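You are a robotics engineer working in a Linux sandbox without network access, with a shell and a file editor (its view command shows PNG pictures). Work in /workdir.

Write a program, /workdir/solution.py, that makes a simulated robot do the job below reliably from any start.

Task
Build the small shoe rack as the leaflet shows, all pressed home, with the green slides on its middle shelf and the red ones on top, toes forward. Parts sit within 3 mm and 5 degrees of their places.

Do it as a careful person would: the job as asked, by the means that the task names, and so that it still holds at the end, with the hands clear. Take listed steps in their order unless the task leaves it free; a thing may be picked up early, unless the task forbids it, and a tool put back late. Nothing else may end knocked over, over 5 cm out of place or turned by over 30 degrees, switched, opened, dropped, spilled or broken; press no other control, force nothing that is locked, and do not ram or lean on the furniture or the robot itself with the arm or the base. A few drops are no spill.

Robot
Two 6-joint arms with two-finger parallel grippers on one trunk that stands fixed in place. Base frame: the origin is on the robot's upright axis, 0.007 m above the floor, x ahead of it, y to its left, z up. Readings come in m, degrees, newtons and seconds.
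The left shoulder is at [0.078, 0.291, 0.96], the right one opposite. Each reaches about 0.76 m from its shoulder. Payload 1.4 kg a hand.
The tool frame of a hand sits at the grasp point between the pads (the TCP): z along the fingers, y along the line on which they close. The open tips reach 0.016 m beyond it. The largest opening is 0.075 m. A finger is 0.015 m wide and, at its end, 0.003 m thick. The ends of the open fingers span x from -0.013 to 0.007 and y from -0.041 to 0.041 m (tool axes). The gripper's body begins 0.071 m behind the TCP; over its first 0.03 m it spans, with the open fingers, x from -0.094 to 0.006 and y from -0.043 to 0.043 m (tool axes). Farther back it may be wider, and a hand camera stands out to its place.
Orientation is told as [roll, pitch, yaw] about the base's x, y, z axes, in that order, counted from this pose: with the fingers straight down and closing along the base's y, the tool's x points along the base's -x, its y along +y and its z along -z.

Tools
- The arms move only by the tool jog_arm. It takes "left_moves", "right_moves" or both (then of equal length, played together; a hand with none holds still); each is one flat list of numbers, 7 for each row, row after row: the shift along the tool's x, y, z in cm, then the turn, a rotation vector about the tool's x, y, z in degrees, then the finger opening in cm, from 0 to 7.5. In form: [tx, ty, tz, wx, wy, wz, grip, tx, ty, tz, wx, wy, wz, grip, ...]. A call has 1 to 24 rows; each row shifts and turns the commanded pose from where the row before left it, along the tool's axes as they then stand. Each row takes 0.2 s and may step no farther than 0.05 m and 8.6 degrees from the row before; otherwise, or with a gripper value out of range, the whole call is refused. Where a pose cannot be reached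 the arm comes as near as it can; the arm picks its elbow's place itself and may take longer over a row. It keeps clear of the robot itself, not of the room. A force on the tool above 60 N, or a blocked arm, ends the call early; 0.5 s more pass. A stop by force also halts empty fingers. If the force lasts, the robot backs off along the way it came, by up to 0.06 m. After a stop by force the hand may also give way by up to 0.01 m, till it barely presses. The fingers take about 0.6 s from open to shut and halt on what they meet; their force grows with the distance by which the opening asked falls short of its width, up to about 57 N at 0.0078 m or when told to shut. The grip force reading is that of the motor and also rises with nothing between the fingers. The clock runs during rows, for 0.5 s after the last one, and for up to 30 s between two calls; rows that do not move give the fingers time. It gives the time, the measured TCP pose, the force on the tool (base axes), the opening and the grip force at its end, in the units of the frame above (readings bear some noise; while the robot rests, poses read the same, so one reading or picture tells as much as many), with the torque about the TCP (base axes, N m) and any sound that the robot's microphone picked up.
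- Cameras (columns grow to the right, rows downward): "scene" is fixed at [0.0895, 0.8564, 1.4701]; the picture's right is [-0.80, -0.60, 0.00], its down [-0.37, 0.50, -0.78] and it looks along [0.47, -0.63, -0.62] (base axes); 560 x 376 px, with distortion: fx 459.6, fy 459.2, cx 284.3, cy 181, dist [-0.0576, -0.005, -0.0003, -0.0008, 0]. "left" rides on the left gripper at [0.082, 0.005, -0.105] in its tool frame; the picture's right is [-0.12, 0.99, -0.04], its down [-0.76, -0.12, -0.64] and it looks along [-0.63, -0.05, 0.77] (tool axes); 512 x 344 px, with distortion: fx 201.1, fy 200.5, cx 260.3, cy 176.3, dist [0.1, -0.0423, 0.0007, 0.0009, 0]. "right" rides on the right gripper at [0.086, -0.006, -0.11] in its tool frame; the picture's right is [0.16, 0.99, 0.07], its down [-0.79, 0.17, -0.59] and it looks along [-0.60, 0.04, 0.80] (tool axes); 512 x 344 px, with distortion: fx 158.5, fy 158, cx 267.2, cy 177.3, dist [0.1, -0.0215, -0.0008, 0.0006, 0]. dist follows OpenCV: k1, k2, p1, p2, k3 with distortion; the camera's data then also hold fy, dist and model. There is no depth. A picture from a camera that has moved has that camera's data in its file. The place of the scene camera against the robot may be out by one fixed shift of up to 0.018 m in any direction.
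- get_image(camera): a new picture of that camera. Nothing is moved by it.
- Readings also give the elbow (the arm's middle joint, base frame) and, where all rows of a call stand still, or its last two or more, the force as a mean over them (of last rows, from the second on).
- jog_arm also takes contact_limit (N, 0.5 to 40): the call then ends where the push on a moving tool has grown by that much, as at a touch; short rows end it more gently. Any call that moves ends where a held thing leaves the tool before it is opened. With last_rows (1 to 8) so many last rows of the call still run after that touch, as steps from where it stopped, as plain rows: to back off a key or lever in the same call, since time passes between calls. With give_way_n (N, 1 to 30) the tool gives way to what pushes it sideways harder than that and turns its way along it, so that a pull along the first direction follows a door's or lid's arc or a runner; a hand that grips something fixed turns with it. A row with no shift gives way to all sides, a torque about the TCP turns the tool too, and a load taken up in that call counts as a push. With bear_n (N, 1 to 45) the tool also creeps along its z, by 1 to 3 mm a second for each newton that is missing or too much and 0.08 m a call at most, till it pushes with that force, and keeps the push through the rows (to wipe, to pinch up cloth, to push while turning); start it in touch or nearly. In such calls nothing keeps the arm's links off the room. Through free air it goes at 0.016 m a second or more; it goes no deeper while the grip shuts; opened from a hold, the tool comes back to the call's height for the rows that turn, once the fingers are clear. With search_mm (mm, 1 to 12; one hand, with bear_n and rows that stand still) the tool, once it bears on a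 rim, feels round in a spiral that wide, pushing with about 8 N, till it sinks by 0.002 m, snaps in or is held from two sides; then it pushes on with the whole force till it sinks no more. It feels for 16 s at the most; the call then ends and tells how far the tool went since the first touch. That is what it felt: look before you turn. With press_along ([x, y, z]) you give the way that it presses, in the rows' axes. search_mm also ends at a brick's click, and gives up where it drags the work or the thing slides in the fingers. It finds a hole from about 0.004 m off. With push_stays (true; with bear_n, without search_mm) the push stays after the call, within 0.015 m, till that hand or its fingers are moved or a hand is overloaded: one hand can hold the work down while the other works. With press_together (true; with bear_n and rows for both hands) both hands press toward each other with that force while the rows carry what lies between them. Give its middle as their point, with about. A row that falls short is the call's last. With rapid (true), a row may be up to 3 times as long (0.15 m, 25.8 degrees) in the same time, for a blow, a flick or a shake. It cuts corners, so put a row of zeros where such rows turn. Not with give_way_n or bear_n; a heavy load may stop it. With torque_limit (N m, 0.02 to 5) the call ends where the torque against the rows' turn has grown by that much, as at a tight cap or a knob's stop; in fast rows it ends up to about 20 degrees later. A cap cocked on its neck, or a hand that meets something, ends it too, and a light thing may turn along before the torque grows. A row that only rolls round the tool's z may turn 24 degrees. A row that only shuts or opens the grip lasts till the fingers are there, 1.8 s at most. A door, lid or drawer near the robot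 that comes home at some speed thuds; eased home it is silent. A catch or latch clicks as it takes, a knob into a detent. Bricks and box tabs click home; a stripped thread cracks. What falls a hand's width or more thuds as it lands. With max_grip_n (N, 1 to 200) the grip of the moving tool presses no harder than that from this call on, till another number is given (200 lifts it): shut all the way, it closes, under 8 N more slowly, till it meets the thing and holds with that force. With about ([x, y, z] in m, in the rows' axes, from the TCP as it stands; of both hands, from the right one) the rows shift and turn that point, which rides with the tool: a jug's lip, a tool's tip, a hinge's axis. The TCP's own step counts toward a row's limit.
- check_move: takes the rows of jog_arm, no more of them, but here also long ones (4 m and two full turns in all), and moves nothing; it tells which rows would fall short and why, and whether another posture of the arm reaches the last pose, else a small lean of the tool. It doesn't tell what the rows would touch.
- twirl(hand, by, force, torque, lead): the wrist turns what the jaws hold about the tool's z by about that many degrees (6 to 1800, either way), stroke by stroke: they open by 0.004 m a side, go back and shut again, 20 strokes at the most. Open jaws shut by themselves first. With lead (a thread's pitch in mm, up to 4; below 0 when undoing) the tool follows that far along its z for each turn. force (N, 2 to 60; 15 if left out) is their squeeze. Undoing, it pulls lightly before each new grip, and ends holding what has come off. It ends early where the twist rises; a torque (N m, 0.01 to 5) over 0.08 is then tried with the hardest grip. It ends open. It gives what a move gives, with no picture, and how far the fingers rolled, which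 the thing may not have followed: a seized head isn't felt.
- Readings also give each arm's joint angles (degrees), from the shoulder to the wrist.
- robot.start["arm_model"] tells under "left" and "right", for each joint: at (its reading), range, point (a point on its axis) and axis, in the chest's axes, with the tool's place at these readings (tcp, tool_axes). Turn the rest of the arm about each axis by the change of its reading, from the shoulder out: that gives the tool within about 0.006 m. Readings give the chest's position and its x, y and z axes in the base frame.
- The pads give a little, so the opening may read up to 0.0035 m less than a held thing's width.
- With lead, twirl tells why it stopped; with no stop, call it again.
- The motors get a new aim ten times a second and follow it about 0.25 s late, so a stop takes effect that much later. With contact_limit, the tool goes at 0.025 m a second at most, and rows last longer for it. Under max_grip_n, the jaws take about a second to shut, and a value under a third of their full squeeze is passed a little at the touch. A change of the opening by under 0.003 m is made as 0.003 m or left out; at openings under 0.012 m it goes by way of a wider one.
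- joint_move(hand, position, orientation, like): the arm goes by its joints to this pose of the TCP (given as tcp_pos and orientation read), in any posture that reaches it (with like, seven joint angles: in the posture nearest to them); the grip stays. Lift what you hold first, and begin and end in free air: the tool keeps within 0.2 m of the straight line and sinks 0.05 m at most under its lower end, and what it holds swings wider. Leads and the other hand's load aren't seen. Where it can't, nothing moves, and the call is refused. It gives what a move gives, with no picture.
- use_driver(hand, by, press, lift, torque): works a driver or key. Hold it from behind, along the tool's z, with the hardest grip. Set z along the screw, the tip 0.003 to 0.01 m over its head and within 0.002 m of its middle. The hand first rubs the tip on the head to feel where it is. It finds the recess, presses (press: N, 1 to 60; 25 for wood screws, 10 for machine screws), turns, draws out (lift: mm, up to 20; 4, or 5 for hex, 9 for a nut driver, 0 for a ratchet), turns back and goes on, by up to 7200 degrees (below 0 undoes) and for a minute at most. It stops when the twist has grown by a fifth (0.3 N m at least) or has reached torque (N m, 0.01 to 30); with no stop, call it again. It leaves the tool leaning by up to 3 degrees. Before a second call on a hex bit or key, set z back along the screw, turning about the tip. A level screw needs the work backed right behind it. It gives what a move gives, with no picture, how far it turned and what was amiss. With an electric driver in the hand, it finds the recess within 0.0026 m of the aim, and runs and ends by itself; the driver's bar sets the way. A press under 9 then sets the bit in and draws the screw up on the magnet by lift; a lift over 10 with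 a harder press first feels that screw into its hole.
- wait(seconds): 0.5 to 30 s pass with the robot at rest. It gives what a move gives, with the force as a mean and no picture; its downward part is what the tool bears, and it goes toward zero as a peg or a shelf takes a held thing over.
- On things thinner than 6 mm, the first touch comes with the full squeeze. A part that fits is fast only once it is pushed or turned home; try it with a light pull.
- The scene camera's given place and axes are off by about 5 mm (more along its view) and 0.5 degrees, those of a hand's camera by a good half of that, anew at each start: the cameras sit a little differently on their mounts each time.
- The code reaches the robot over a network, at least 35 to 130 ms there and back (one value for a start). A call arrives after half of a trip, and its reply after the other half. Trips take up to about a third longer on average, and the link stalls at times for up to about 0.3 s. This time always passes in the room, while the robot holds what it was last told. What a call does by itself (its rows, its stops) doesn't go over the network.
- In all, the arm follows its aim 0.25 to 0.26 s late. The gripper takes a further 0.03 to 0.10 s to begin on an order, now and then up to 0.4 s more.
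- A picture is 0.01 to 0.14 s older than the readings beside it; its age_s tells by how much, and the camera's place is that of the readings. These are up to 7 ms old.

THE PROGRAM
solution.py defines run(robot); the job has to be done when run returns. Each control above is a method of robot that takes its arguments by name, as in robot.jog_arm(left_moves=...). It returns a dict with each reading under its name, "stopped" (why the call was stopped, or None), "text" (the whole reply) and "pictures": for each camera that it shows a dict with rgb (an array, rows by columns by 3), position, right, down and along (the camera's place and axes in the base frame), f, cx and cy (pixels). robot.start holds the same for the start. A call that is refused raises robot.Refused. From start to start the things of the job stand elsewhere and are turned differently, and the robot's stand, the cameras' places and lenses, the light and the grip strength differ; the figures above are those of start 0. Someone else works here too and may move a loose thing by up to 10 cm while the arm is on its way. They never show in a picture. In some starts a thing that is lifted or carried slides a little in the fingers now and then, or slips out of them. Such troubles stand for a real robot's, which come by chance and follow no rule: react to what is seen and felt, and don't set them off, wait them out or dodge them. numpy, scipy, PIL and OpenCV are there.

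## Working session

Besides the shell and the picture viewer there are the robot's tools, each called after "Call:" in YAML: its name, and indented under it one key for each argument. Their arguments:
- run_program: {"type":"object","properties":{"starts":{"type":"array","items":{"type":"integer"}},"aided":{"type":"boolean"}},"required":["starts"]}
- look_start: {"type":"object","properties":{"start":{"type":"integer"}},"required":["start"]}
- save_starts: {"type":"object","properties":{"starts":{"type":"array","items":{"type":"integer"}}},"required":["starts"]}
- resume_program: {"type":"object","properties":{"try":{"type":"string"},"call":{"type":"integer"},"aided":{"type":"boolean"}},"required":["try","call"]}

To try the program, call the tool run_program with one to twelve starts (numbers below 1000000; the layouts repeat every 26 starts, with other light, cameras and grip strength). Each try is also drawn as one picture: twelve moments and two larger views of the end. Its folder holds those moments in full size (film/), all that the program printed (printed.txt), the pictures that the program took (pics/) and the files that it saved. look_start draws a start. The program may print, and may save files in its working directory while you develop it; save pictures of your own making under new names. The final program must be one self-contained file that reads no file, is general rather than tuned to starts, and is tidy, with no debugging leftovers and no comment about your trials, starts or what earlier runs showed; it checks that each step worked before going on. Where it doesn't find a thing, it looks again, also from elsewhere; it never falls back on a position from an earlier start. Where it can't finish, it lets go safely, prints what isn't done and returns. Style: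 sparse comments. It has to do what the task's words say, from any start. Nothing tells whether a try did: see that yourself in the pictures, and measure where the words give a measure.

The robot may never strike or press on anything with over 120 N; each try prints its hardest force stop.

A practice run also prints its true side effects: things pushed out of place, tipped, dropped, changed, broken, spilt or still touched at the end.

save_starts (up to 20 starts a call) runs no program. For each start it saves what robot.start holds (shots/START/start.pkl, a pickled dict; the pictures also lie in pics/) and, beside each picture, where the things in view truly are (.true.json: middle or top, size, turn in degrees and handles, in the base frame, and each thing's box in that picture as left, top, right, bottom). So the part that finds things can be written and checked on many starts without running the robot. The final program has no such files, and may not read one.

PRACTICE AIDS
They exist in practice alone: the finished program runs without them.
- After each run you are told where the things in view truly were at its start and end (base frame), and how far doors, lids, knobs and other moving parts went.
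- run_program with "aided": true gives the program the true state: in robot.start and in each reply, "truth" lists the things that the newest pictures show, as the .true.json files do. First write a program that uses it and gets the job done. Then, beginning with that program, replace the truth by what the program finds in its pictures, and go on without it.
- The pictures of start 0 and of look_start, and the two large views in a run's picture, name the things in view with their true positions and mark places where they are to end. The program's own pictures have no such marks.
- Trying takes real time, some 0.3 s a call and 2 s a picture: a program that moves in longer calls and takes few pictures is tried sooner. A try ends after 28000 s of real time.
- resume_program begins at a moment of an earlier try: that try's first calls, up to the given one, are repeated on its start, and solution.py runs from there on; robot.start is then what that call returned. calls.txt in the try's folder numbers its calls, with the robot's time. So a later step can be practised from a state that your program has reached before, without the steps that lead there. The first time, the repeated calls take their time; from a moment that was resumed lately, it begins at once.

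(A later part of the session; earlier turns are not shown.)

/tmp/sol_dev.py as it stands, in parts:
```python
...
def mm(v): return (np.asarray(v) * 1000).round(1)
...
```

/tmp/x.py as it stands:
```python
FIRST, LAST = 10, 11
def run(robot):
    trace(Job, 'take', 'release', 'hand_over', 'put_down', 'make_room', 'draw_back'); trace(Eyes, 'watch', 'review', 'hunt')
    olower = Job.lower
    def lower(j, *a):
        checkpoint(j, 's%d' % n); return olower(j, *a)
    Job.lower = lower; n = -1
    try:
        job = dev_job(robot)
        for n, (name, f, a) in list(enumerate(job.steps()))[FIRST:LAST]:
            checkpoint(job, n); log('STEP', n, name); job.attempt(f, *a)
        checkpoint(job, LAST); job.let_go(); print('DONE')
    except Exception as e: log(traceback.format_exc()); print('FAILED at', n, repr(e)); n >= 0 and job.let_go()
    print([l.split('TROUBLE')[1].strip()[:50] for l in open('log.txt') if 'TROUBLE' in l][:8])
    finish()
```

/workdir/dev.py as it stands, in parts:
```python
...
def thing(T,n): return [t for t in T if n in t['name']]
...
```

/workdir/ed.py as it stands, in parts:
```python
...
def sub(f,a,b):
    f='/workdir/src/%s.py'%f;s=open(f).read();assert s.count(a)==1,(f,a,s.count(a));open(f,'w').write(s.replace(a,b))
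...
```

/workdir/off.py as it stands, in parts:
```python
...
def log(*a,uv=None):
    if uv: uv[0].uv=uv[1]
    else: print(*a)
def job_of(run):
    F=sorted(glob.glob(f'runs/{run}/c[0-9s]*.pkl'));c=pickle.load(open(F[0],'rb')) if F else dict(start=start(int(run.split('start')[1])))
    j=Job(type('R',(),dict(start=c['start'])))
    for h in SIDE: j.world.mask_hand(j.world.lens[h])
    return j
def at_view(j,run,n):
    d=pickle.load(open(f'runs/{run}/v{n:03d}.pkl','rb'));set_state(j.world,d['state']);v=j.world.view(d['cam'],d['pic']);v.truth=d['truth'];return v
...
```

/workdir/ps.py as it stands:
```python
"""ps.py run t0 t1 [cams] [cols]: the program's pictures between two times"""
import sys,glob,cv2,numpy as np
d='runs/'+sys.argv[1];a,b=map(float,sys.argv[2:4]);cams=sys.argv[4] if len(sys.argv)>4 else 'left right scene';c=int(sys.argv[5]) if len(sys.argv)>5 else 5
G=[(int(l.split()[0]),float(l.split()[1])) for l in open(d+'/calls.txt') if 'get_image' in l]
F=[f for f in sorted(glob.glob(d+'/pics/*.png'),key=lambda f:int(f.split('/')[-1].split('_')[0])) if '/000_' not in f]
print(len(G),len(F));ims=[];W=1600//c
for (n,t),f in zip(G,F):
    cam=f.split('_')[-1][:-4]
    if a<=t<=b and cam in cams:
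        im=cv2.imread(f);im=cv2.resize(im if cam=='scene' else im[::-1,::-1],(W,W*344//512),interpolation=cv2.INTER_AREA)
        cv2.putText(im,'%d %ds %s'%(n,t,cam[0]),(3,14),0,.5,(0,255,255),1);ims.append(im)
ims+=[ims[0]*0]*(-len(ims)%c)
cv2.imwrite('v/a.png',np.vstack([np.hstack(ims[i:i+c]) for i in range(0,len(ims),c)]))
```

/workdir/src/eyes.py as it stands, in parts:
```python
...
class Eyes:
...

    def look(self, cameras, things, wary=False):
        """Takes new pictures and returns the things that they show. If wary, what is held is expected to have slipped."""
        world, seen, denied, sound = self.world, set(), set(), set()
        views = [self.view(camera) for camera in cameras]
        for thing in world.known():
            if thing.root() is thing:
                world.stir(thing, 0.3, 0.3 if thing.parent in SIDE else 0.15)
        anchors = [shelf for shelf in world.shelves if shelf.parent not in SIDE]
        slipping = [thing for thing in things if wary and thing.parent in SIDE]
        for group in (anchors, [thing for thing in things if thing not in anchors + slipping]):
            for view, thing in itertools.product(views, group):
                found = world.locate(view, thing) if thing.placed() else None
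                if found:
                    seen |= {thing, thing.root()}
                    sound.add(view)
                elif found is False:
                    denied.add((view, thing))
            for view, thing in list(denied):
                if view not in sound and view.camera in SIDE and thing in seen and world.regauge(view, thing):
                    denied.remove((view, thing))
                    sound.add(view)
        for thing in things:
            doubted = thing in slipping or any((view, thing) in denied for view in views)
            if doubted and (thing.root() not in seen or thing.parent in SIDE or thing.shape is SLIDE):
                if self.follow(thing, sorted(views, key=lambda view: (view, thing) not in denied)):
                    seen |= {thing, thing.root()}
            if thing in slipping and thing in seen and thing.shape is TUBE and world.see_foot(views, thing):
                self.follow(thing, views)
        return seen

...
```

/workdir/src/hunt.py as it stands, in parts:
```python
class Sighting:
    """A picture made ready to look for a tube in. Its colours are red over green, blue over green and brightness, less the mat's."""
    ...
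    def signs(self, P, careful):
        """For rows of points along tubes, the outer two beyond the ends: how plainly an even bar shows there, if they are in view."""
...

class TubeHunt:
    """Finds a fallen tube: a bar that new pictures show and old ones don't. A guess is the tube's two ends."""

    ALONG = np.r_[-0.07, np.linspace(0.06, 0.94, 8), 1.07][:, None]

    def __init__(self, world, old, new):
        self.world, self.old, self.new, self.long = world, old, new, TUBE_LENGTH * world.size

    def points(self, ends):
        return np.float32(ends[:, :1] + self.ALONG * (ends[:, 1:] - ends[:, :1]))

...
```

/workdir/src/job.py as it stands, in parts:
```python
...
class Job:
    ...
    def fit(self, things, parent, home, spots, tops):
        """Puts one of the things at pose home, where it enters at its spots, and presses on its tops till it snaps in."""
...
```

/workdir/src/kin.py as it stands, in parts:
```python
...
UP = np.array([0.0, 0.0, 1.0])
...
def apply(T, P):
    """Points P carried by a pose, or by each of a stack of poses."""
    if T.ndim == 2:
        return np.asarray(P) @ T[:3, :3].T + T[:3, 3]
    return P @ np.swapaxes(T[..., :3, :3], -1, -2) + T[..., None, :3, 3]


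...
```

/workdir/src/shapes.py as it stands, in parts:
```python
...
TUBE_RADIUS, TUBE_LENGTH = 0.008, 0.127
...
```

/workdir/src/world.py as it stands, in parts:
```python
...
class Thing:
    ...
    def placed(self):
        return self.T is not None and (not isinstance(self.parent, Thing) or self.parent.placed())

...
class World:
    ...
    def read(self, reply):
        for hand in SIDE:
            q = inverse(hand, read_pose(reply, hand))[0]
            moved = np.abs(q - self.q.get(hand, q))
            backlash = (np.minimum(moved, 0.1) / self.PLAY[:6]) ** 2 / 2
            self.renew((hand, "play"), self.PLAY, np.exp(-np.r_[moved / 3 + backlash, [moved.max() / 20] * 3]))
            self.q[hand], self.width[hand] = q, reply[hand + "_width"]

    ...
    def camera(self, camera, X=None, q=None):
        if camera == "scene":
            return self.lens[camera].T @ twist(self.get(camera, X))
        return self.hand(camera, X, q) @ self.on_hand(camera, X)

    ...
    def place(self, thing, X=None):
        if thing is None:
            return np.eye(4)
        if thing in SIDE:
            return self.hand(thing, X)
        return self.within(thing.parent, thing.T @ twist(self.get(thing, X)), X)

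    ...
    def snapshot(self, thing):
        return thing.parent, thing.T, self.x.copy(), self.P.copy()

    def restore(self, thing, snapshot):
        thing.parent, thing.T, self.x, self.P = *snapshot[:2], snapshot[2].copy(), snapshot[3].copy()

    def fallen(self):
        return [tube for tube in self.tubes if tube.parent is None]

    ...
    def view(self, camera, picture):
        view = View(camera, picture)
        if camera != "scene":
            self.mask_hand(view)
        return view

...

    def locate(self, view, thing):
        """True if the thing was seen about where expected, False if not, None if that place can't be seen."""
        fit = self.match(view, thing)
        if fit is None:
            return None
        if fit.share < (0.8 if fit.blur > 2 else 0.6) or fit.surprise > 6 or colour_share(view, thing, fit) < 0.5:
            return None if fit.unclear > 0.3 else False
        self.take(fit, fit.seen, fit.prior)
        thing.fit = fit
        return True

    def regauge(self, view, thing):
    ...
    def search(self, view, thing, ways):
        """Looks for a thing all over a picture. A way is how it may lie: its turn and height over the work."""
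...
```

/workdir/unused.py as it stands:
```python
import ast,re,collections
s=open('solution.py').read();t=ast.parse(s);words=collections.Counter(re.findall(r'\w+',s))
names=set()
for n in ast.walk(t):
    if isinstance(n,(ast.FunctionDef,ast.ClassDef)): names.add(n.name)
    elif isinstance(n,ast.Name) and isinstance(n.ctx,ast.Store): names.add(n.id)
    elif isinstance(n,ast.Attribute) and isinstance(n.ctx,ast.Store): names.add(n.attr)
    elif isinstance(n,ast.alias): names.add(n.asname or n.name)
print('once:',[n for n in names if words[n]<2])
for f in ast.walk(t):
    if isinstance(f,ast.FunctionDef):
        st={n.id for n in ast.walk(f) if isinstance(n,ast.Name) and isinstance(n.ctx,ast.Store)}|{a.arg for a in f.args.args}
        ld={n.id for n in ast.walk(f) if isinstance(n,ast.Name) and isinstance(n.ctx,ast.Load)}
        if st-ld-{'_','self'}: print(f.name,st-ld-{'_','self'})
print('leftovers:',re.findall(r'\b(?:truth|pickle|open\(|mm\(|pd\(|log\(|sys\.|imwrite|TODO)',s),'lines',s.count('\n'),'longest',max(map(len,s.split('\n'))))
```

```bash
cd /workdir && cat src/cam.py && cat > t53.py <<'EOF'
exec(open('off.py').read())
import re
for run in sys.argv[1:]:
    j=job_of(run);w=j.world;L=open(f'runs/{run}/log.txt').read().split('\n')
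    for i,l in enumerate(L):
        if '] hunt 0' in l and '> take' in L[i+1]:
            for m in L[i+2:i+9]:
                g=re.search(r'view (\d+) (left|right|scene)',m)
                if not g: break
                v=at_view(j,run,int(g[1]));t=w.fallen()[0]
                if not t.placed(): break
                for s in w.shelves: w.locate(v,s)
                def ends(): return apply(w.place(t),np.outer([0,1],UP)*TUBE_LENGTH*w.size)
                def merit():
                    s,c=Sighting(w,v,w.camera(v.camera)).signs(TubeHunt(w,[],[]).points(ends()[None]),True);return s[0,1:-1].sum()/(c[0,1:-1].sum()+1e-9),c.sum()
                a,e=merit(),ends();r=w.locate(v,t);b=merit()
                print(run,g[1],g[2],r,'%.2f %.2f n%.1f'%(a[0],b[0],b[1]),mm(ends()-e).ravel(),r and '%.2f %.1f'%(t.fit.share,t.fit.surprise))
EOF
python t53.py 064_start36 064_start34 064_start37 064_start38 064_start39 064_start40 064_start41 060_start9 2>&1 | cut -c1-130
```

```text
# ---------------------------------------------------------------- pictures

TINTS = {"blue": (-0.6, 0.3, 1.0), "cream": (0.6, 0.3, 0.1), "pink": (0.9, -0.6, 0.4),
         "green": (-0.8, 1.4, -0.6), "red": (1.0, -0.9, -0.1), "wood": (0.8, 0.4, -1.2), "pale": (0.2, 0.4, 0.4)}
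VIVID, IVORY = ("green", "red"), np.float32([0.61, 0.6, 0.518])


class View:
    """One picture, its lens and the camera's pose as the robot reports it."""

    def __init__(self, camera, picture):
        self.camera = camera
        self.rgb = np.ascontiguousarray(picture["rgb"], np.uint8)
        self.h, self.w = self.rgb.shape[:2]
        u, _, vt = np.linalg.svd(np.array([picture["right"], picture["down"], picture["along"]], float).T)
        self.T = pose(u @ vt, picture["position"])
        self.f = np.float32([picture["f"], picture.get("fy", picture["f"])])
        self.c = np.float32([picture["cx"], picture["cy"]])
        self.dist = [float(k) for k in picture.get("dist", np.zeros(5))]
        self.soft = cv2.GaussianBlur(self.rgb.astype(np.float32), (0, 0), 0.6)
        self.mask = np.zeros((self.h, self.w), np.uint8)
        self.glare = cv2.erode(np.uint8(np.median(self.soft, 2) > 248), None)
        r = np.linspace(0, 3, 600)
        bent = self.bend(r, 0 * r, r * r)[0]
        self.rim = float(r[np.argmax(np.r_[np.diff(bent) < 0.002, True])] ** 2)

    def bend(self, x, y, r2):
        k1, k2, p1, p2, k3 = self.dist
        k = 1 + r2 * (k1 + r2 * (k2 + r2 * k3))
        return x * k + 2 * p1 * x * y + p2 * (r2 + 2 * x * x), y * k + p1 * (r2 + 2 * y * y) + 2 * p2 * x * y

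    def project(self, P):
        """Pixels of points (camera axes) and whether they lie in the picture."""
        z = np.maximum(P[..., 2], 1e-3)
        x, y = np.clip(P[..., 0] / z, -9, 9), np.clip(P[..., 1] / z, -9, 9)
        r2 = x * x + y * y
        u, v = self.bend(x, y, np.minimum(r2, self.rim))
        u, v = u * self.f[0] + self.c[0], v * self.f[1] + self.c[1]
        inside = (u > 3) & (v > 3) & (u < self.w - 4) & (v < self.h - 4)
        return np.stack([u, v], -1), inside & (z > 0.01) & (r2 < 0.9 * self.rim)

    def cover(self, pieces, margin=4):
        mask = self.mask.copy()
        for piece in pieces:
            cv2.fillConvexPoly(mask, cv2.convexHull(np.int32(self.project(piece)[0])), 255)
        self.mask = cv2.dilate(mask, None, iterations=margin)

    def shows(self, P):
        uv, inside = self.project(P)
        return uv, inside & (sample(self.mask, uv) == 0)

    def tinted(self, colour):
        """How much of a colour each pixel has; for a vivid one, whatever the shade. With no colour: less shade, more hue."""
        if colour is None:
            return 2 * self.soft - 1.4 * (self.soft @ IVORY)[..., None] * IVORY
        image = self.soft @ np.float32(TINTS[colour if colour in VIVID or self.glare.mean() < 0.1 else "pale"])
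        return 300 * image / (self.soft.sum(2) + 30) if colour in VIVID else image


def sample(image, uv):
    flat = np.asarray(uv, np.float32).reshape(-1, 2)
    n = len(flat)
    grid = np.zeros((n + -n % 512 or 512, 2), np.float32)
    grid[:n] = flat
    out = cv2.remap(image, grid.reshape(-1, 512, 2), None, cv2.INTER_LINEAR, borderMode=cv2.BORDER_REPLICATE)
    return out.reshape(len(grid), -1)[:n].reshape(uv.shape[:-1] + image.shape[2:])


def edge_frame(view, T, edges):
    """Pixels of edge points, outward normals there, and how a shift of each point moves it along its normal."""
    P = apply(T, edges[:, :3])
    uv = view.project(P)[0]
    flow = (view.project(P[:, None] + 1e-4 * T[:3, :3].T)[0] - uv[:, None]) / 1e-4
    along = unit(np.einsum("ni,nij->nj", edges[:, 3:6], flow))
    normal = np.stack([along[:, 1], -along[:, 0]], 1)
    slope = np.einsum("nij,nj->ni", flow, normal)
    way = np.where((slope * edges[:, 6:9]).sum(1) < 0, -1, 1)[:, None]
    return uv, normal * way, slope * way


def find_edges(image, uv, normal, reach, floor):
    """Offset along each normal to where a one-channel image falls most, or a colour image changes most."""
    reach = reach[:, None]
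    most = np.ceil(reach.max()) + 1.5
    steps = np.arange(-most, most + 0.1, 0.5)
    line, aside = uv[:, None] + steps[:, None] * normal[:, None], (normal[:, ::-1] * [0.8, -0.8])[:, None]
    profile = (sample(image, line + aside) + sample(image, line - aside)) / 2
    fall = profile[:, :-2] - profile[:, 2:]
    if fall.ndim == 3:
        fall = length(fall)
    a, b, c, at = fall[:, :-2], fall[:, 1:-1], fall[:, 2:], steps[2:-2]
    merit = b * ((b >= a) & (b > c) & (np.abs(at) <= reach)) * (1 - 0.6 * (at / reach) ** 2)
    i, k = np.arange(len(uv)), merit.argmax(1)
    a, b, c = a[i, k], b[i, k], c[i, k]
    offset = at[k] + 0.25 * (a - c) / np.minimum(a - 2 * b + c, -1e-6)
    found = (merit[i, k] > 0) & (b > floor)
    return np.where(found, offset, 0), found * np.clip(b / (3 * floor), 0, 1)


def astride(edges, inset):
    """Points just inside the edges, followed by points just outside."""
    return np.vstack([edges[:, :3] + way * inset * edges[:, 6:9] for way in (-1, 1)])


def contrast(view, image, poses, pairs):
    """For each pose, how plainly the inner points of the pairs stand out from the outer ones."""
    uv, ok = view.shows(apply(np.float32(poses), pairs))
    inner, outer = np.split(sample(image, uv), 2, 1)
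    if image.ndim == 3:
        merit = np.tanh(length(inner - outer) / 40) - 0.2
    else:
        merit = np.tanh((inner - outer) / (0.15 * np.abs(inner) + 8))
    return (merit * np.logical_and(*np.split(ok, 2, 1))).mean(1)


def likely_shifts(view, image, T, spread, blur, edges, inset, rng):
    """The few shifts of pose T, drawn from its spread, that suit the picture best."""
    pairs = np.float32(astride(edges[rng.permutation(len(edges))[:140]], inset))
    root = np.linalg.cholesky(spread).T

    def merit(Z):
        return contrast(view, image, T @ twist(Z @ root), pairs) - 0.004 * (Z * Z).sum(1)

    Z = np.vstack([np.zeros(6), 1.3 * rng.normal(size=(int(np.clip(200 * blur ** 2, 80, 3000)), 6))])
    score = merit(Z)
    keep = int(np.clip(5 * blur, 3, 24))
    for step in np.geomspace(0.5, min(0.25, 0.2 / blur), 3 if blur < 1 else 6):
        Z = Z[np.argsort(-score)[:keep]]
        tries = Z[:, None] + step * rng.normal(size=(len(Z), 30, 6)) * (np.arange(30) > 0)[:, None]
        score = merit(tries.reshape(-1, 6)).reshape(len(Z), -1)
        Z, score = tries[np.arange(len(Z)), score.argmax(1)], score.max(1)
        keep = max(3, keep * 3 // 4)
    return Z[np.argsort(-score)[:1 if blur < 1 else 3]] @ root


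class Fit:
    """A shift of pose T that puts a shape's edges on the picture's, its information, and the share of edges met."""

    EDGE_NOISE, SHARED_NOISE, FAINTEST = 0.5, 0.1, 2.5

    def __init__(self, view, image, T, spread, visible_edges, start, coarse=False):
        self.count, self.share, self.unclear = 0, 0.0, 1.0
        # Two further unknowns: how far blur moves every edge, and how much of a thin wall counts to the top.
        prior = np.diag([0.0] * 6 + [1 / 0.25 ** 2, 1 / 0.2 ** 2])
        prior[:6, :6] = inv(spread)
        usual = np.r_[np.zeros(7), 0.25]
        x = np.r_[start, usual[6:]]
        for reach in (5, 3.5, 2.5, 1.5, 1.5):
            at = T @ twist(x)
            edges = visible_edges(at)
            if len(edges) < 12:
                return
            uv, normal, slope = edge_frame(view, at, edges)
            span = np.clip((slope * edges[:, 6:9]).sum(1) * 0.008, 1.5, reach)
            offset, weight = find_edges(image, uv, normal, span, self.FAINTEST)
            if coarse:
                offset += 0.3 + find_edges(view.soft, uv + (offset[:, None] + 0.3) * normal, normal, 0 * span + 1.5, self.FAINTEST)[0]
            wall = np.maximum(-slope[:, 2] * edges[:, 9], 0)
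            J = np.c_[slope @ rot(x[3:6]).T, np.cross(edges[:, :3], slope), np.ones(len(uv)), wall * np.exp(-(wall / 3) ** 2)]
            offset -= J[:, 6:] @ x[6:]
            step, noise = np.zeros(8), self.EDGE_NOISE ** 2 + len(uv) * self.SHARED_NOISE ** 2
            for width in (1.0, 0.5, 0.3, 0.25):
                w = weight / (1 + ((offset - J @ step) / max(reach * width, 0.6)) ** 2) ** 2 / noise
                info = J.T @ (J * w[:, None]) + prior
                step = np.linalg.solve(info, J.T @ (w * offset) - prior @ (x - usual))
            x += step
        met = (weight > 0) & (np.abs(offset - J @ step) < np.maximum(0.0005 * length(slope), 0.8))
        telling = met | (sample(view.glare, uv) == 0)
        self.edges, self.met, self.unclear = edges[telling], met[telling], 1 - telling.mean()
        self.count, self.share = met.sum(), met.sum() / (0.9 * telling + 0.1).sum()
        log(uv=(self, uv[telling]))
        self.shift, self.spread, self.pose = x[:6], inv(info)[:6, :6], T @ twist(x)
        self.surprise = np.sqrt(x[:6] @ prior[:6, :6] @ x[:6])
064_start36 74 left True 0.47 0.00 n9.0 [8.3 1.9 2.2 7.  1.7 2. ] 0.86 4.8
064_start36 75 scene None 0.28 0.15 n0.8 [0. 0. 0. 0. 0. 0.] None
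064_start36 96 left True 0.63 0.60 n10.0 [ 2.1  2.1 -2.7 -1.6  1.7 -4.5] 0.62 2.3
064_start36 97 scene None 0.00 0.00 n0.0 [0. 0. 0. 0. 0. 0.] None
064_start36 98 left False 0.71 0.71 n7.0 [0. 0. 0. 0. 0. 0.] False
064_start36 99 scene None 0.00 0.00 n0.0 [0. 0. 0. 0. 0. 0.] None
064_start36 120 left False 0.53 0.50 n10.0 [0. 0. 0. 0. 0. 0.] False
064_start36 121 scene None 0.00 0.00 n0.8 [0. 0. 0. 0. 0. 0.] None
064_start36 142 left True 0.83 0.72 n10.0 [ 2.5 -0.1 -3.4 -1.  -0.5 -2.3] 0.62 1.9
064_start36 143 scene None 0.85 0.85 n2.8 [0. 0. 0. 0. 0. 0.] None
064_start36 144 left False 0.63 0.63 n10.0 [0. 0. 0. 0. 0. 0.] False
064_start36 145 scene None 0.78 0.77 n2.0 [0. 0. 0. 0. 0. 0.] None
064_start36 166 left True 0.47 0.26 n10.0 [3.6 2.2 1.2 5.6 2.3 2.1] 0.61 2.7
064_start36 167 scene None 0.00 0.00 n0.4 [0. 0. 0. 0. 0. 0.] None
064_start36 168 left True 0.12 0.11 n8.0 [-0.   0.1  0.3  0.1  0.1  0.4] 0.70 0.8
064_start36 169 scene None 0.00 0.00 n0.0 [0. 0. 0. 0. 0. 0.] None
064_start36 190 left False 0.60 0.59 n10.0 [0. 0. 0. 0. 0. 0.] False
064_start36 191 scene None 0.05 0.04 n0.8 [0. 0. 0. 0. 0. 0.] None
064_start36 212 left False 0.58 0.59 n10.0 [0. 0. 0. 0. 0. 0.] False
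064_start36 213 scene None 0.65 0.65 n2.0 [0. 0. 0. 0. 0. 0.] None
064_start34 257 left True 0.76 0.71 n10.0 [ 0.  -0.9 -0.6 -1.4  0.  -0.7] 0.96 0.6
064_start34 258 scene True 0.54 0.54 n4.0 [ 0.1 -0.9  0.5  0.2 -1.   1. ] 0.93 0.6
064_start34 259 left True 0.62 0.62 n10.0 [-0.   0.1 -0.   0.   0.1  0. ] 0.91 0.9
064_start34 260 scene True 0.48 0.53 n3.6 [ 0.  -0.   0.  -0.  -0.   0.4] 0.92 0.7
064_start34 261 left True 0.56 0.53 n10.0 [ 0.1  0.  -0.1  0.1  0.  -0. ] 0.89 0.7
064_start34 262 scene True 0.33 0.38 n2.8 [0.  0.  0.1 0.  0.  0.1] 1.00 0.4
064_start37 253 left True 0.32 0.54 n10.0 [ 1.7 -0.5 -1.5  1.7  0.4  1.3] 0.99 0.8
064_start37 254 scene None 0.00 0.00 n0.0 [0. 0. 0. 0. 0. 0.] None
064_start37 255 left True 0.43 0.26 n10.0 [-0.1  0.  -0.1 -0.1 -0.   0.1] 1.00 0.3
064_start37 256 scene None 0.00 0.00 n0.0 [0. 0. 0. 0. 0. 0.] None
064_start37 257 left True 0.13 0.12 n10.0 [ 0.3 -0.   0.1  0.3 -0.1 -0.6] 0.91 0.7
064_start37 258 scene None 0.00 0.00 n0.0 [0. 0. 0. 0. 0. 0.] None
064_start38 269 right True 0.26 0.36 n4.0 [-0.3  0.9  0.1  0.6 -2.1  0.1] 0.98 0.7
064_start38 270 scene None 0.00 0.00 n0.0 [0. 0. 0. 0. 0. 0.] None
064_start38 271 right True 0.41 0.36 n8.0 [-0.7 -0.1 -0.6  1.2  0.3 -0.6] 0.98 0.7
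064_start38 272 scene None 0.00 0.00 n0.0 [0. 0. 0. 0. 0. 0.] None
064_start38 273 right True 0.20 0.22 n8.0 [-0.4  0.1  0.2 -0.3  0.1  0.2] 0.99 1.6
064_start38 274 scene None 0.00 0.00 n0.0 [0. 0. 0. 0. 0. 0.] None
064_start39 36 right True 0.00 0.00 n7.0 [ 1.   0.2 -1.   1.4  2.6 -0.4] 0.87 1.4
064_start39 37 scene True 0.57 0.54 n2.8 [ 2.3 -1.2  0.4  2.4 -0.9  0.5] 1.00 0.9
064_start39 38 right True 0.00 0.00 n7.0 [ 0.   0.  -0.3 -0.   0.1 -0. ] 0.91 1.4
064_start39 39 scene True 0.53 0.53 n2.8 [ 0.1 -0.1 -0.4  0.  -0.1  0.3] 1.00 0.4
064_start39 40 right True 0.00 0.00 n7.0 [-0.1 -0.3 -0.1 -0.1 -0.6 -0.2] 0.86 1.7
064_start39 41 scene True 0.58 0.59 n2.8 [ 0.1 -0.1 -0.3  0.  -0.1  0.2] 1.00 0.4
064_start40 72 right True 0.60 0.67 n10.0 [ 3.6 -0.4  0.4 -1.7  0.3  0.4] 0.87 1.3
064_start40 73 scene True 0.51 0.50 n3.6 [ 3.1 -1.4  0.1 -0.4  1.3  0.1] 0.98 1.3
064_start40 74 right True 0.55 0.54 n10.0 [ 0.  -0.  -0.1 -0.   0.1 -0.1] 0.87 0.5
064_start40 75 scene True 0.24 0.32 n3.2 [-0.1 -0.1  0.1  0.1 -0.   0.1] 1.00 0.4
064_start40 76 right True 0.31 0.29 n10.0 [0.  0.  0.1 0.  0.1 0.1] 0.91 0.7
064_start40 77 scene True 0.20 0.19 n2.0 [-0.1 -0.   0.2 -0.  -0.   0.2] 0.96 0.5
064_start41 213 left None 0.07 0.08 n2.0 [0. 0. 0. 0. 0. 0.] None
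064_start41 214 scene True 0.37 0.48 n2.0 [-2.7 -2.9 -1.  -2.4 -3.1  0.4] 0.99 1.2
064_start41 215 left None 0.23 0.22 n3.0 [0. 0. 0. 0. 0. 0.] None
064_start41 216 scene True 0.34 0.39 n2.0 [-2.6 -2.9 -0.8 -2.4 -3.   0.3] 0.98 1.2
064_start41 217 left None 0.07 0.05 n4.0 [0. 0. 0. 0. 0. 0.] None
064_start41 218 scene True 0.23 0.32 n1.6 [-2.4 -2.9 -0.7 -2.5 -2.9  0.2] 0.98 1.1
064_start41 268 left True 0.40 0.46 n10.0 [ 0.5 -0.9 -0.4 -0.1 -0.8 -0.8] 0.99 0.5
064_start41 269 scene True 0.42 0.44 n4.0 [ 0.7  1.5  0.5  0.5  1.5 -0.9] 0.98 0.6
064_start41 270 left True 0.42 0.30 n7.0 [ 0.2 -0.5 -0.6  0.3 -0.5 -0.7] 0.75 1.9
064_start41 271 scene True 0.28 0.27 n3.6 [ 0.1  0.1  0.2  0.1  0.1 -0.3] 0.88 0.3
064_start41 272 left False 0.24 0.32 n9.0 [0. 0. 0. 0. 0. 0.] False
064_start41 273 scene True 0.15 0.14 n2.8 [ 0.  -0.  -0.1  0.  -0.   0.1] 0.68 0.2
060_start9 253 right None 0.00 0.00 n0.0 [0. 0. 0. 0. 0. 0.] None
060_start9 254 scene None 0.00 0.00 n0.0 [0. 0. 0. 0. 0. 0.] None
060_start9 255 right None 0.00 0.00 n0.0 [0. 0. 0. 0. 0. 0.] None
060_start9 256 scene None 0.00 0.00 n0.0 [0. 0. 0. 0. 0. 0.] None
060_start9 257 right None 0.00 0.00 n0.0 [0. 0. 0. 0. 0. 0.] None
060_start9 258 scene None 0.00 0.00 n0.0 [0. 0. 0. 0. 0. 0.] None
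```

```bash
cd /workdir && grep -n -E "TROUBLE|STEP|\] hunt" runs/064_start42/log.txt | cut -c1-120 | head -30; cat x5.py; ls runs/064_start42 | grep -v -E "^[vo][0-9]"
```

```text
12:[   26 #17] STEP 0 a tube on the blue shelf
45:[   75 #57] STEP 1 a tube on the blue shelf
55:[   95 #70] TROUBLE test drop tube 91 mm
57:[   99 #72] TROUBLE .
80:[  145 #106] hunt 0.15702755454143963 [0.4316 0.2138 0.7894] 93.5971055334055
85:[  172 #112] hunt 0.13433491535077494 [0.3825 0.0025 0.7837] 90.64788221946895
121:[  233 #154] STEP 2 a tube on the blue shelf
152:[  274 #190] STEP 3 a tube on the blue shelf
186:[  323 #230] STEP 4 the cream shelf
196:[  348 #244] TROUBLE test drop cream shelf 74 mm
197:[  351 #246] TROUBLE .
220:[  399 #280] hunt 0.2739181319403341 [0.6134 0.2475 0.7834] 91.329998113356
225:[  426 #286] hunt 0.24509823123110852 [0.4111 0.2519 0.7877] 93.2904573535621
230:[  458 #292] hunt 0.24175663079573018 [0.4125 0.241  0.7882] 83.7098890298964
290:[  576 #370] STEP 5 a green slide
328:[  622 #411] STEP 6 a green slide
338:[  643 #424] TROUBLE test drop green slide 28 mm
339:[  646 #426] TROUBLE .
362:[  693 #460] hunt 0.25656468092823054 [ 0.5452 -0.124   0.9098] 86.61184240359455
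367:[  725 #466] hunt 0.22251250516229426 [ 0.4626 -0.0531  0.9144] 83.3664950575187
372:[  758 #472] hunt 0.21726652702239035 [ 0.4326 -0.1003  0.9119] 83.61354038386908
377:[  796 #480] hunt 0.18287352266843096 [ 0.4642 -0.0687  0.9105] 89.1415579555903
382:[  836 #488] hunt 0.20119423326358138 [ 0.4646 -0.0687  0.9094] 90.09995977351636
420:[  901 #528] STEP 7 a tube on the cream shelf
450:[  948 #564] STEP 8 a tube on the cream shelf
483:[  998 #604] STEP 9 a tube on the cream shelf
513:[ 1042 #640] STEP 10 a tube on the cream shelf
514:[ 1042 #640] TROUBLE no hand can take the tube
536:[ 1086 #672] hunt 0.22886538600428138 [ 0.4328 -0.1082  0.9113] 83.60520183418896
541:[ 1116 #678] hunt 0.19648077150578158 [ 0.4339 -0.1087  0.9105] 84.90399373360921
def run(robot):
    trace(Job, 'take', 'release', 'hand_over', 'put_down', 'draw_back'); trace(Eyes, 'watch', 'review', 'hunt')
    rng = np.random.default_rng(int(robot.start['pictures']['scene']['rgb'].sum()))
    drops = {int(rng.choice(c)): rng.uniform(0.02, 0.22) for c in ([4, 13], [5, 6, 14, 15], [0, 1, 2, 3, 7, 8, 9, 10])}
    n = -1
    try:
        job = dev_job(robot); osend = Arms.send
        def send(a, paths, *r, **k):
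            for h, p in paths.items():
                if n in drops and a.world.held(h) and sys._getframe(2).f_code.co_name in ('back_off', 'carry'):
                    T = forward(h, np.vstack([a.aim[h], p]))[0]; run_ = np.cumsum(gap(T[:-1], T[1:])[0])
                    if run_[-1] < drops[n]: drops[n] -= run_[-1]; continue
                    osend(a, {h: p[:1 + int(np.searchsorted(run_, drops.pop(n)))]}); th = a.world.held(h)
                    log('TROUBLE test drop %s %.0f mm' % (th.name, 1000 * (a.world.outline(th)[:, 2].min() - a.world.floor)))
                    a.grip(h, OPEN); a.grip(h, 0); a.stopped = '(%s hand): the held thing left' % h
                    raise Trouble('.')
            osend(a, paths, *r, **k)
        Arms.send = send
        for n, (name, f, a) in enumerate(job.steps()):
            checkpoint(job, n); log('STEP', n, name); job.attempt(f, *a)
        job.let_go(); print('DONE')
    except Exception as e: log(traceback.format_exc()); print('FAILED at', n, repr(e)); n >= 0 and job.let_go()
    print([l.split('TROUBLE')[1].strip()[:50] for l in open('log.txt') if 'TROUBLE' in l and 'TROUBLE .' not in l][:12])
    finish()
c0.pkl
c1.pkl
c10.pkl
c2.pkl
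c3.pkl
c4.pkl
c5.pkl
c6.pkl
c7.pkl
c8.pkl
c9.pkl
calls.pkl
calls.txt
film
film.png
log.txt
moves.pkl
pics
printed.txt
solution.py
```

```bash
cd /workdir && python ps.py 064_start42 90 172 "left right scene" 5
```

```text
488 488
```

View /workdir/v/a.png

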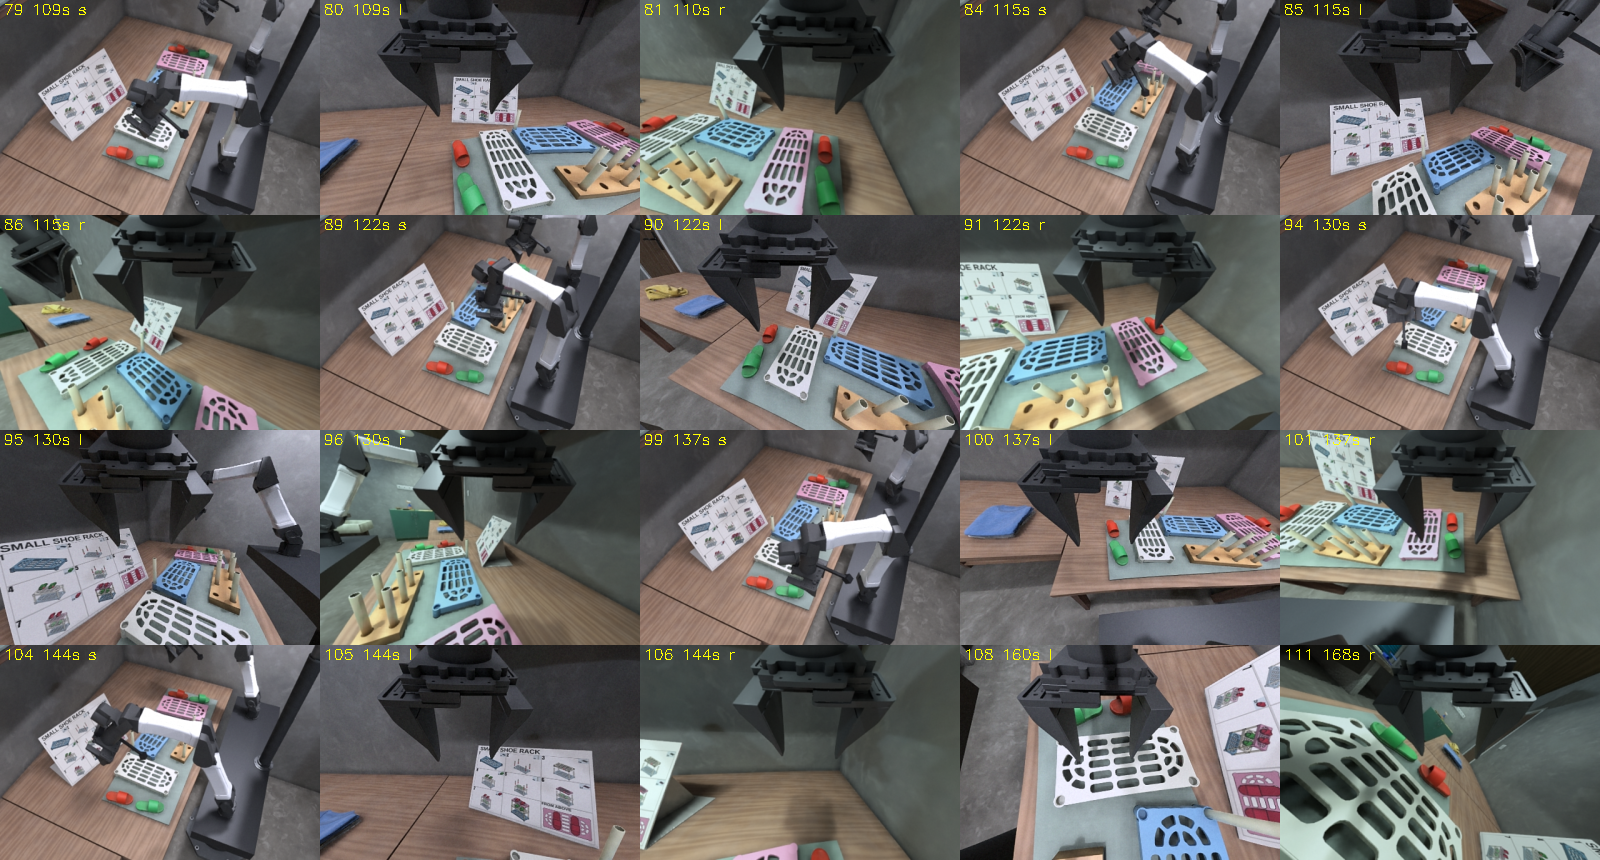

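```bash
cd /workdir && cat ed.py mkc.py x1.py build.py && python - <<'EOF'
exec(open('ed.py').read())
sub('hunt','''class TubeHunt:
    """Finds a fallen tube: a bar that new pictures show and old ones don't. A guess is the tube's two ends."""
''','''def likeness(world, view, tube):
    """How plainly a picture shows an even bar at a fallen tube's place."""
    P = np.float32(apply(world.place(tube), TubeHunt.ALONG * TUBE_LENGTH * world.size * UP))
    signs, weight = Sighting(world, view, world.camera(view.camera)).signs(P[None], True)
    return signs[0, 1:-1].sum() / (weight[0, 1:-1].sum() + 1)


class TubeHunt:
    """Finds a fallen tube: a bar that new pictures show and old ones don't. A guess is the tube's two ends."""
''')
sub('eyes','''    def look(self, cameras, things, wary=False):''','''    def locate(self, view, thing):
        """As in World; but a fallen tube's outline may be faint, so its even colour has a say, too."""
        world, before = self.world, self.world.snapshot(thing)
        plain = thing in world.fallen() and likeness(world, view, thing)
        found = world.locate(view, thing)
        if plain > 0.35 and not (found and thing.fit.share > 0.72 and likeness(world, view, thing) > plain / 2):
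            world.restore(thing, before)
            return True
        return found

    def look(self, cameras, things, wary=False):''')
sub('eyes','''                found = world.locate(view, thing) if thing.placed() else None
''','''                found = self.locate(view, thing) if thing.placed() else None
''')
EOF
grep -n "def likeness\|self.locate" src/*.py; sed -n 86,94p runs/064_start36/log.txt | cut -c1-120
```

```text
import re
def sub(f,a,b):
    f='/workdir/src/%s.py'%f;s=open(f).read();assert s.count(a)==1,(f,a,s.count(a));open(f,'w').write(s.replace(a,b))
def setdef(f,name,text):
    """Replaces a function or method (text '' removes it)."""
    f='/workdir/src/%s.py'%f;s=open(f).read()
    m=list(re.finditer(r'^(|    )def %s\(.*\n(?:\1 .*\n|\n(?=\n*\1 ))*'%name,s,re.M));assert len(m)==1,(name,len(m));m=m[0]
    text=text.lstrip('\n');open(f,'w').write(s[:m.start()]+text+(s[m.end():] if text else s[m.end():].lstrip('\n')))
"""mkc.py RUN VIEW STEP [LAST]: resume build from a view"""
import sys,pickle,glob,os,numpy as np
run,n,step=sys.argv[1],int(sys.argv[2]),int(sys.argv[3]);last=int(sys.argv[4]) if len(sys.argv)>4 else 18
c=pickle.load(open(f'runs/{run}/c{step}.pkl','rb'));d=pickle.load(open(f'runs/{run}/v{n:03d}.pkl','rb'));s=d['state']
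c['state'],c['call']=s,d['call'];held=[t[2] for t in s['things']]
c['arms'].update(aim=dict(s['q']),adrift={'left','right'},opening={h:0 if h in held else min(s['width'][h],.075) for h in s['q']},snaps=0,stopped=None)
pickle.dump(c,open('/tmp/c.pkl','wb'));open('/tmp/x.py','w').write(open('x1.py').read().replace('FIRST, LAST = 0, 18','FIRST, LAST = %d, %d'%(step,last)))
os.system('python build.py /tmp/x.py /tmp/c.pkl runs/'+run)
FIRST, LAST = 0, 18
def run(robot):
    trace(Job, 'take', 'release', 'hand_over', 'put_down', 'draw_back'); trace(Eyes, 'watch', 'review', 'hunt')
    olower = Job.lower
    def lower(j, *a):
        checkpoint(j, 's%d' % n); return olower(j, *a)
    Job.lower = lower; n = -1
    try:
        job = dev_job(robot)
        for n, (name, f, a) in list(enumerate(job.steps()))[FIRST:LAST]:
            checkpoint(job, n); log('STEP', n, name); job.attempt(f, *a)
        checkpoint(job, LAST); job.let_go(); print('DONE')
    except Exception as e: log(traceback.format_exc()); print('FAILED at', n, repr(e)); n >= 0 and job.let_go()
    print([l.split('TROUBLE')[1].strip()[:50] for l in open('log.txt') if 'TROUBLE' in l][:8])
    finish()
"""build.py [experiment.py [checkpoint.pkl]]"""
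import sys,base64,zlib,pickle
s=''.join(open(f'/workdir/src/{m}.py').read() for m in 'kin shapes cam world arms hunt eyes plan job'.split())
if len(sys.argv)>1:
    s+=open('/workdir/src/devhooks.py').read()+open(sys.argv[1]).read()
    if len(sys.argv)>2:
        c=pickle.load(open(sys.argv[2],'rb'));c['first']=[pickle.load(open('%s/v%03d.pkl'%(sys.argv[3],n),'rb')) for n in range(1,10)] if len(sys.argv)>3 else [];b=pickle.dumps(c);s+='\nRESUME = %r\n'%base64.b64encode(zlib.compress(b));print('call',pickle.loads(b)['call'])
else:
    s=''.join(l for l in s.splitlines(True) if not l.lstrip().startswith('log('))
compile(s,'solution.py','exec');open('/workdir/solution.py','w').write(s)
src/eyes.py:175:                found = self.locate(view, thing) if thing.placed() else None
src/hunt.py:37:def likeness(world, view, tube):
src/world.py:393:        if fit and fit.share > 0.8 and self.locate(view, thing):
[  141 #109] grip miss [1.2 0.4 1.2] [-0.1   0.17 -0.11] nudge 0.0 40.0
[  143 #110] width 0.0148 0.01594427392626247
[  147 #112] TROUBLE test drop tube 71 mm
[  150 #114] TROUBLE .
[  150 #114] > draw_back
[  150 #114] > release left
[  156 #118] > review
[  160 #123]   view 54 scene cr0(591,1.00,0.1) bl1(468,1.00,0.1) pi2(76,1.00,0.1) BL3(368,0.85,0.2) gr4(138,0.99,0.4) gr
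[  160 #123]   view 55 left bl1(577,0.99,1.6) cr0(480,1.00,0.4) pi2(389,1.00,0.7) BL3(374,0.89,0.2) gr4(116,0.95,0.7) gr
```

```bash
cd /workdir && python mkc.py 064_start36 73 2 4
```

```text
call 151
```

Call:
resume_program:
  try: "064_start36"
  call: 151
  aided: true

```text
start 36: the program ran to its end; ended at 333 s after 94 calls; force stops 0; side effects: none; picture: runs/065_start36/film.png
truly, at the start (base frame, m): small blue shelf middle [0.468, 0.098, 0.774], turned -85.0 degrees; small green slide middle [0.499, -0.275, 0.784], turned -175.0 degrees; small green slide middle [0.454, 0.47, 0.784], turned -155.0 degrees; small red slide middle [0.303, -0.326, 0.784], turned 33.0 degrees; small red slide middle [0.213, 0.483, 0.784], turned 88.0 degrees; small cream shelf middle [0.399, 0.325, 0.774], turned -175.0 degrees; small pink shelf middle [0.441, -0.164, 0.774], turned -173.0 degrees; short tube middle [0.342, -0.021, 0.828], turned 21.0 degrees; short tube middle [0.294, -0.024, 0.828], turned 21.0 degrees; short tube middle [0.338, 0.048, 0.828], turned -86.0 degrees; short tube middle [0.291, 0.046, 0.828], turned 67.0 degrees; short tube middle [0.335, 0.118, 0.828], turned 107.0 degrees; short tube middle [0.287, 0.116, 0.828], turned -39.0 degrees; short tube middle [0.331, 0.188, 0.828], turned 170.0 degrees; short tube middle [0.283, 0.185, 0.828], turned -171.0 degrees; tube block middle [0.313, 0.082, 0.772], turned 93.0 degrees
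truly, at the end (base frame, m): small blue shelf middle [0.47, 0.101, 0.774], turned -85.0 degrees; small green slide middle [0.499, -0.275, 0.784], turned -175.0 degrees; small green slide middle [0.454, 0.47, 0.784], turned -155.0 degrees; small red slide middle [0.303, -0.326, 0.784], turned 33.0 degrees; small red slide middle [0.213, 0.483, 0.784], turned 88.0 degrees; small cream shelf middle [0.399, 0.325, 0.774], turned -175.0 degrees; small pink shelf middle [0.441, -0.164, 0.774], turned -173.0 degrees; short tube middle [0.343, -0.022, 0.828], turned 20.0 degrees; short tube middle [0.295, -0.024, 0.828], turned 21.0 degrees; short tube middle [0.34, 0.048, 0.828], turned -87.0 degrees; short tube middle [0.292, 0.046, 0.828], turned 66.0 degrees; short tube middle [0.418, -0.041, 0.84], turned -49.0 degrees; short tube middle [0.396, 0.233, 0.84], turned -68.0 degrees; short tube middle [0.543, -0.031, 0.84], turned -113.0 degrees; short tube middle [0.521, 0.243, 0.84], turned -65.0 degrees
DONE
[]
cpu 10 MB 253
```

```bash
cd /workdir && python build.py && python unused.py && tar czf old/src16.tgz src *.py *.sh && cp solution.py old/final_b.py && df -h /workdir | tail -1
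```

```text
once: []
leftovers: ['log(', 'log('] lines 2373 longest 146
/dev/vda        252G   13G   70G  15% /
```

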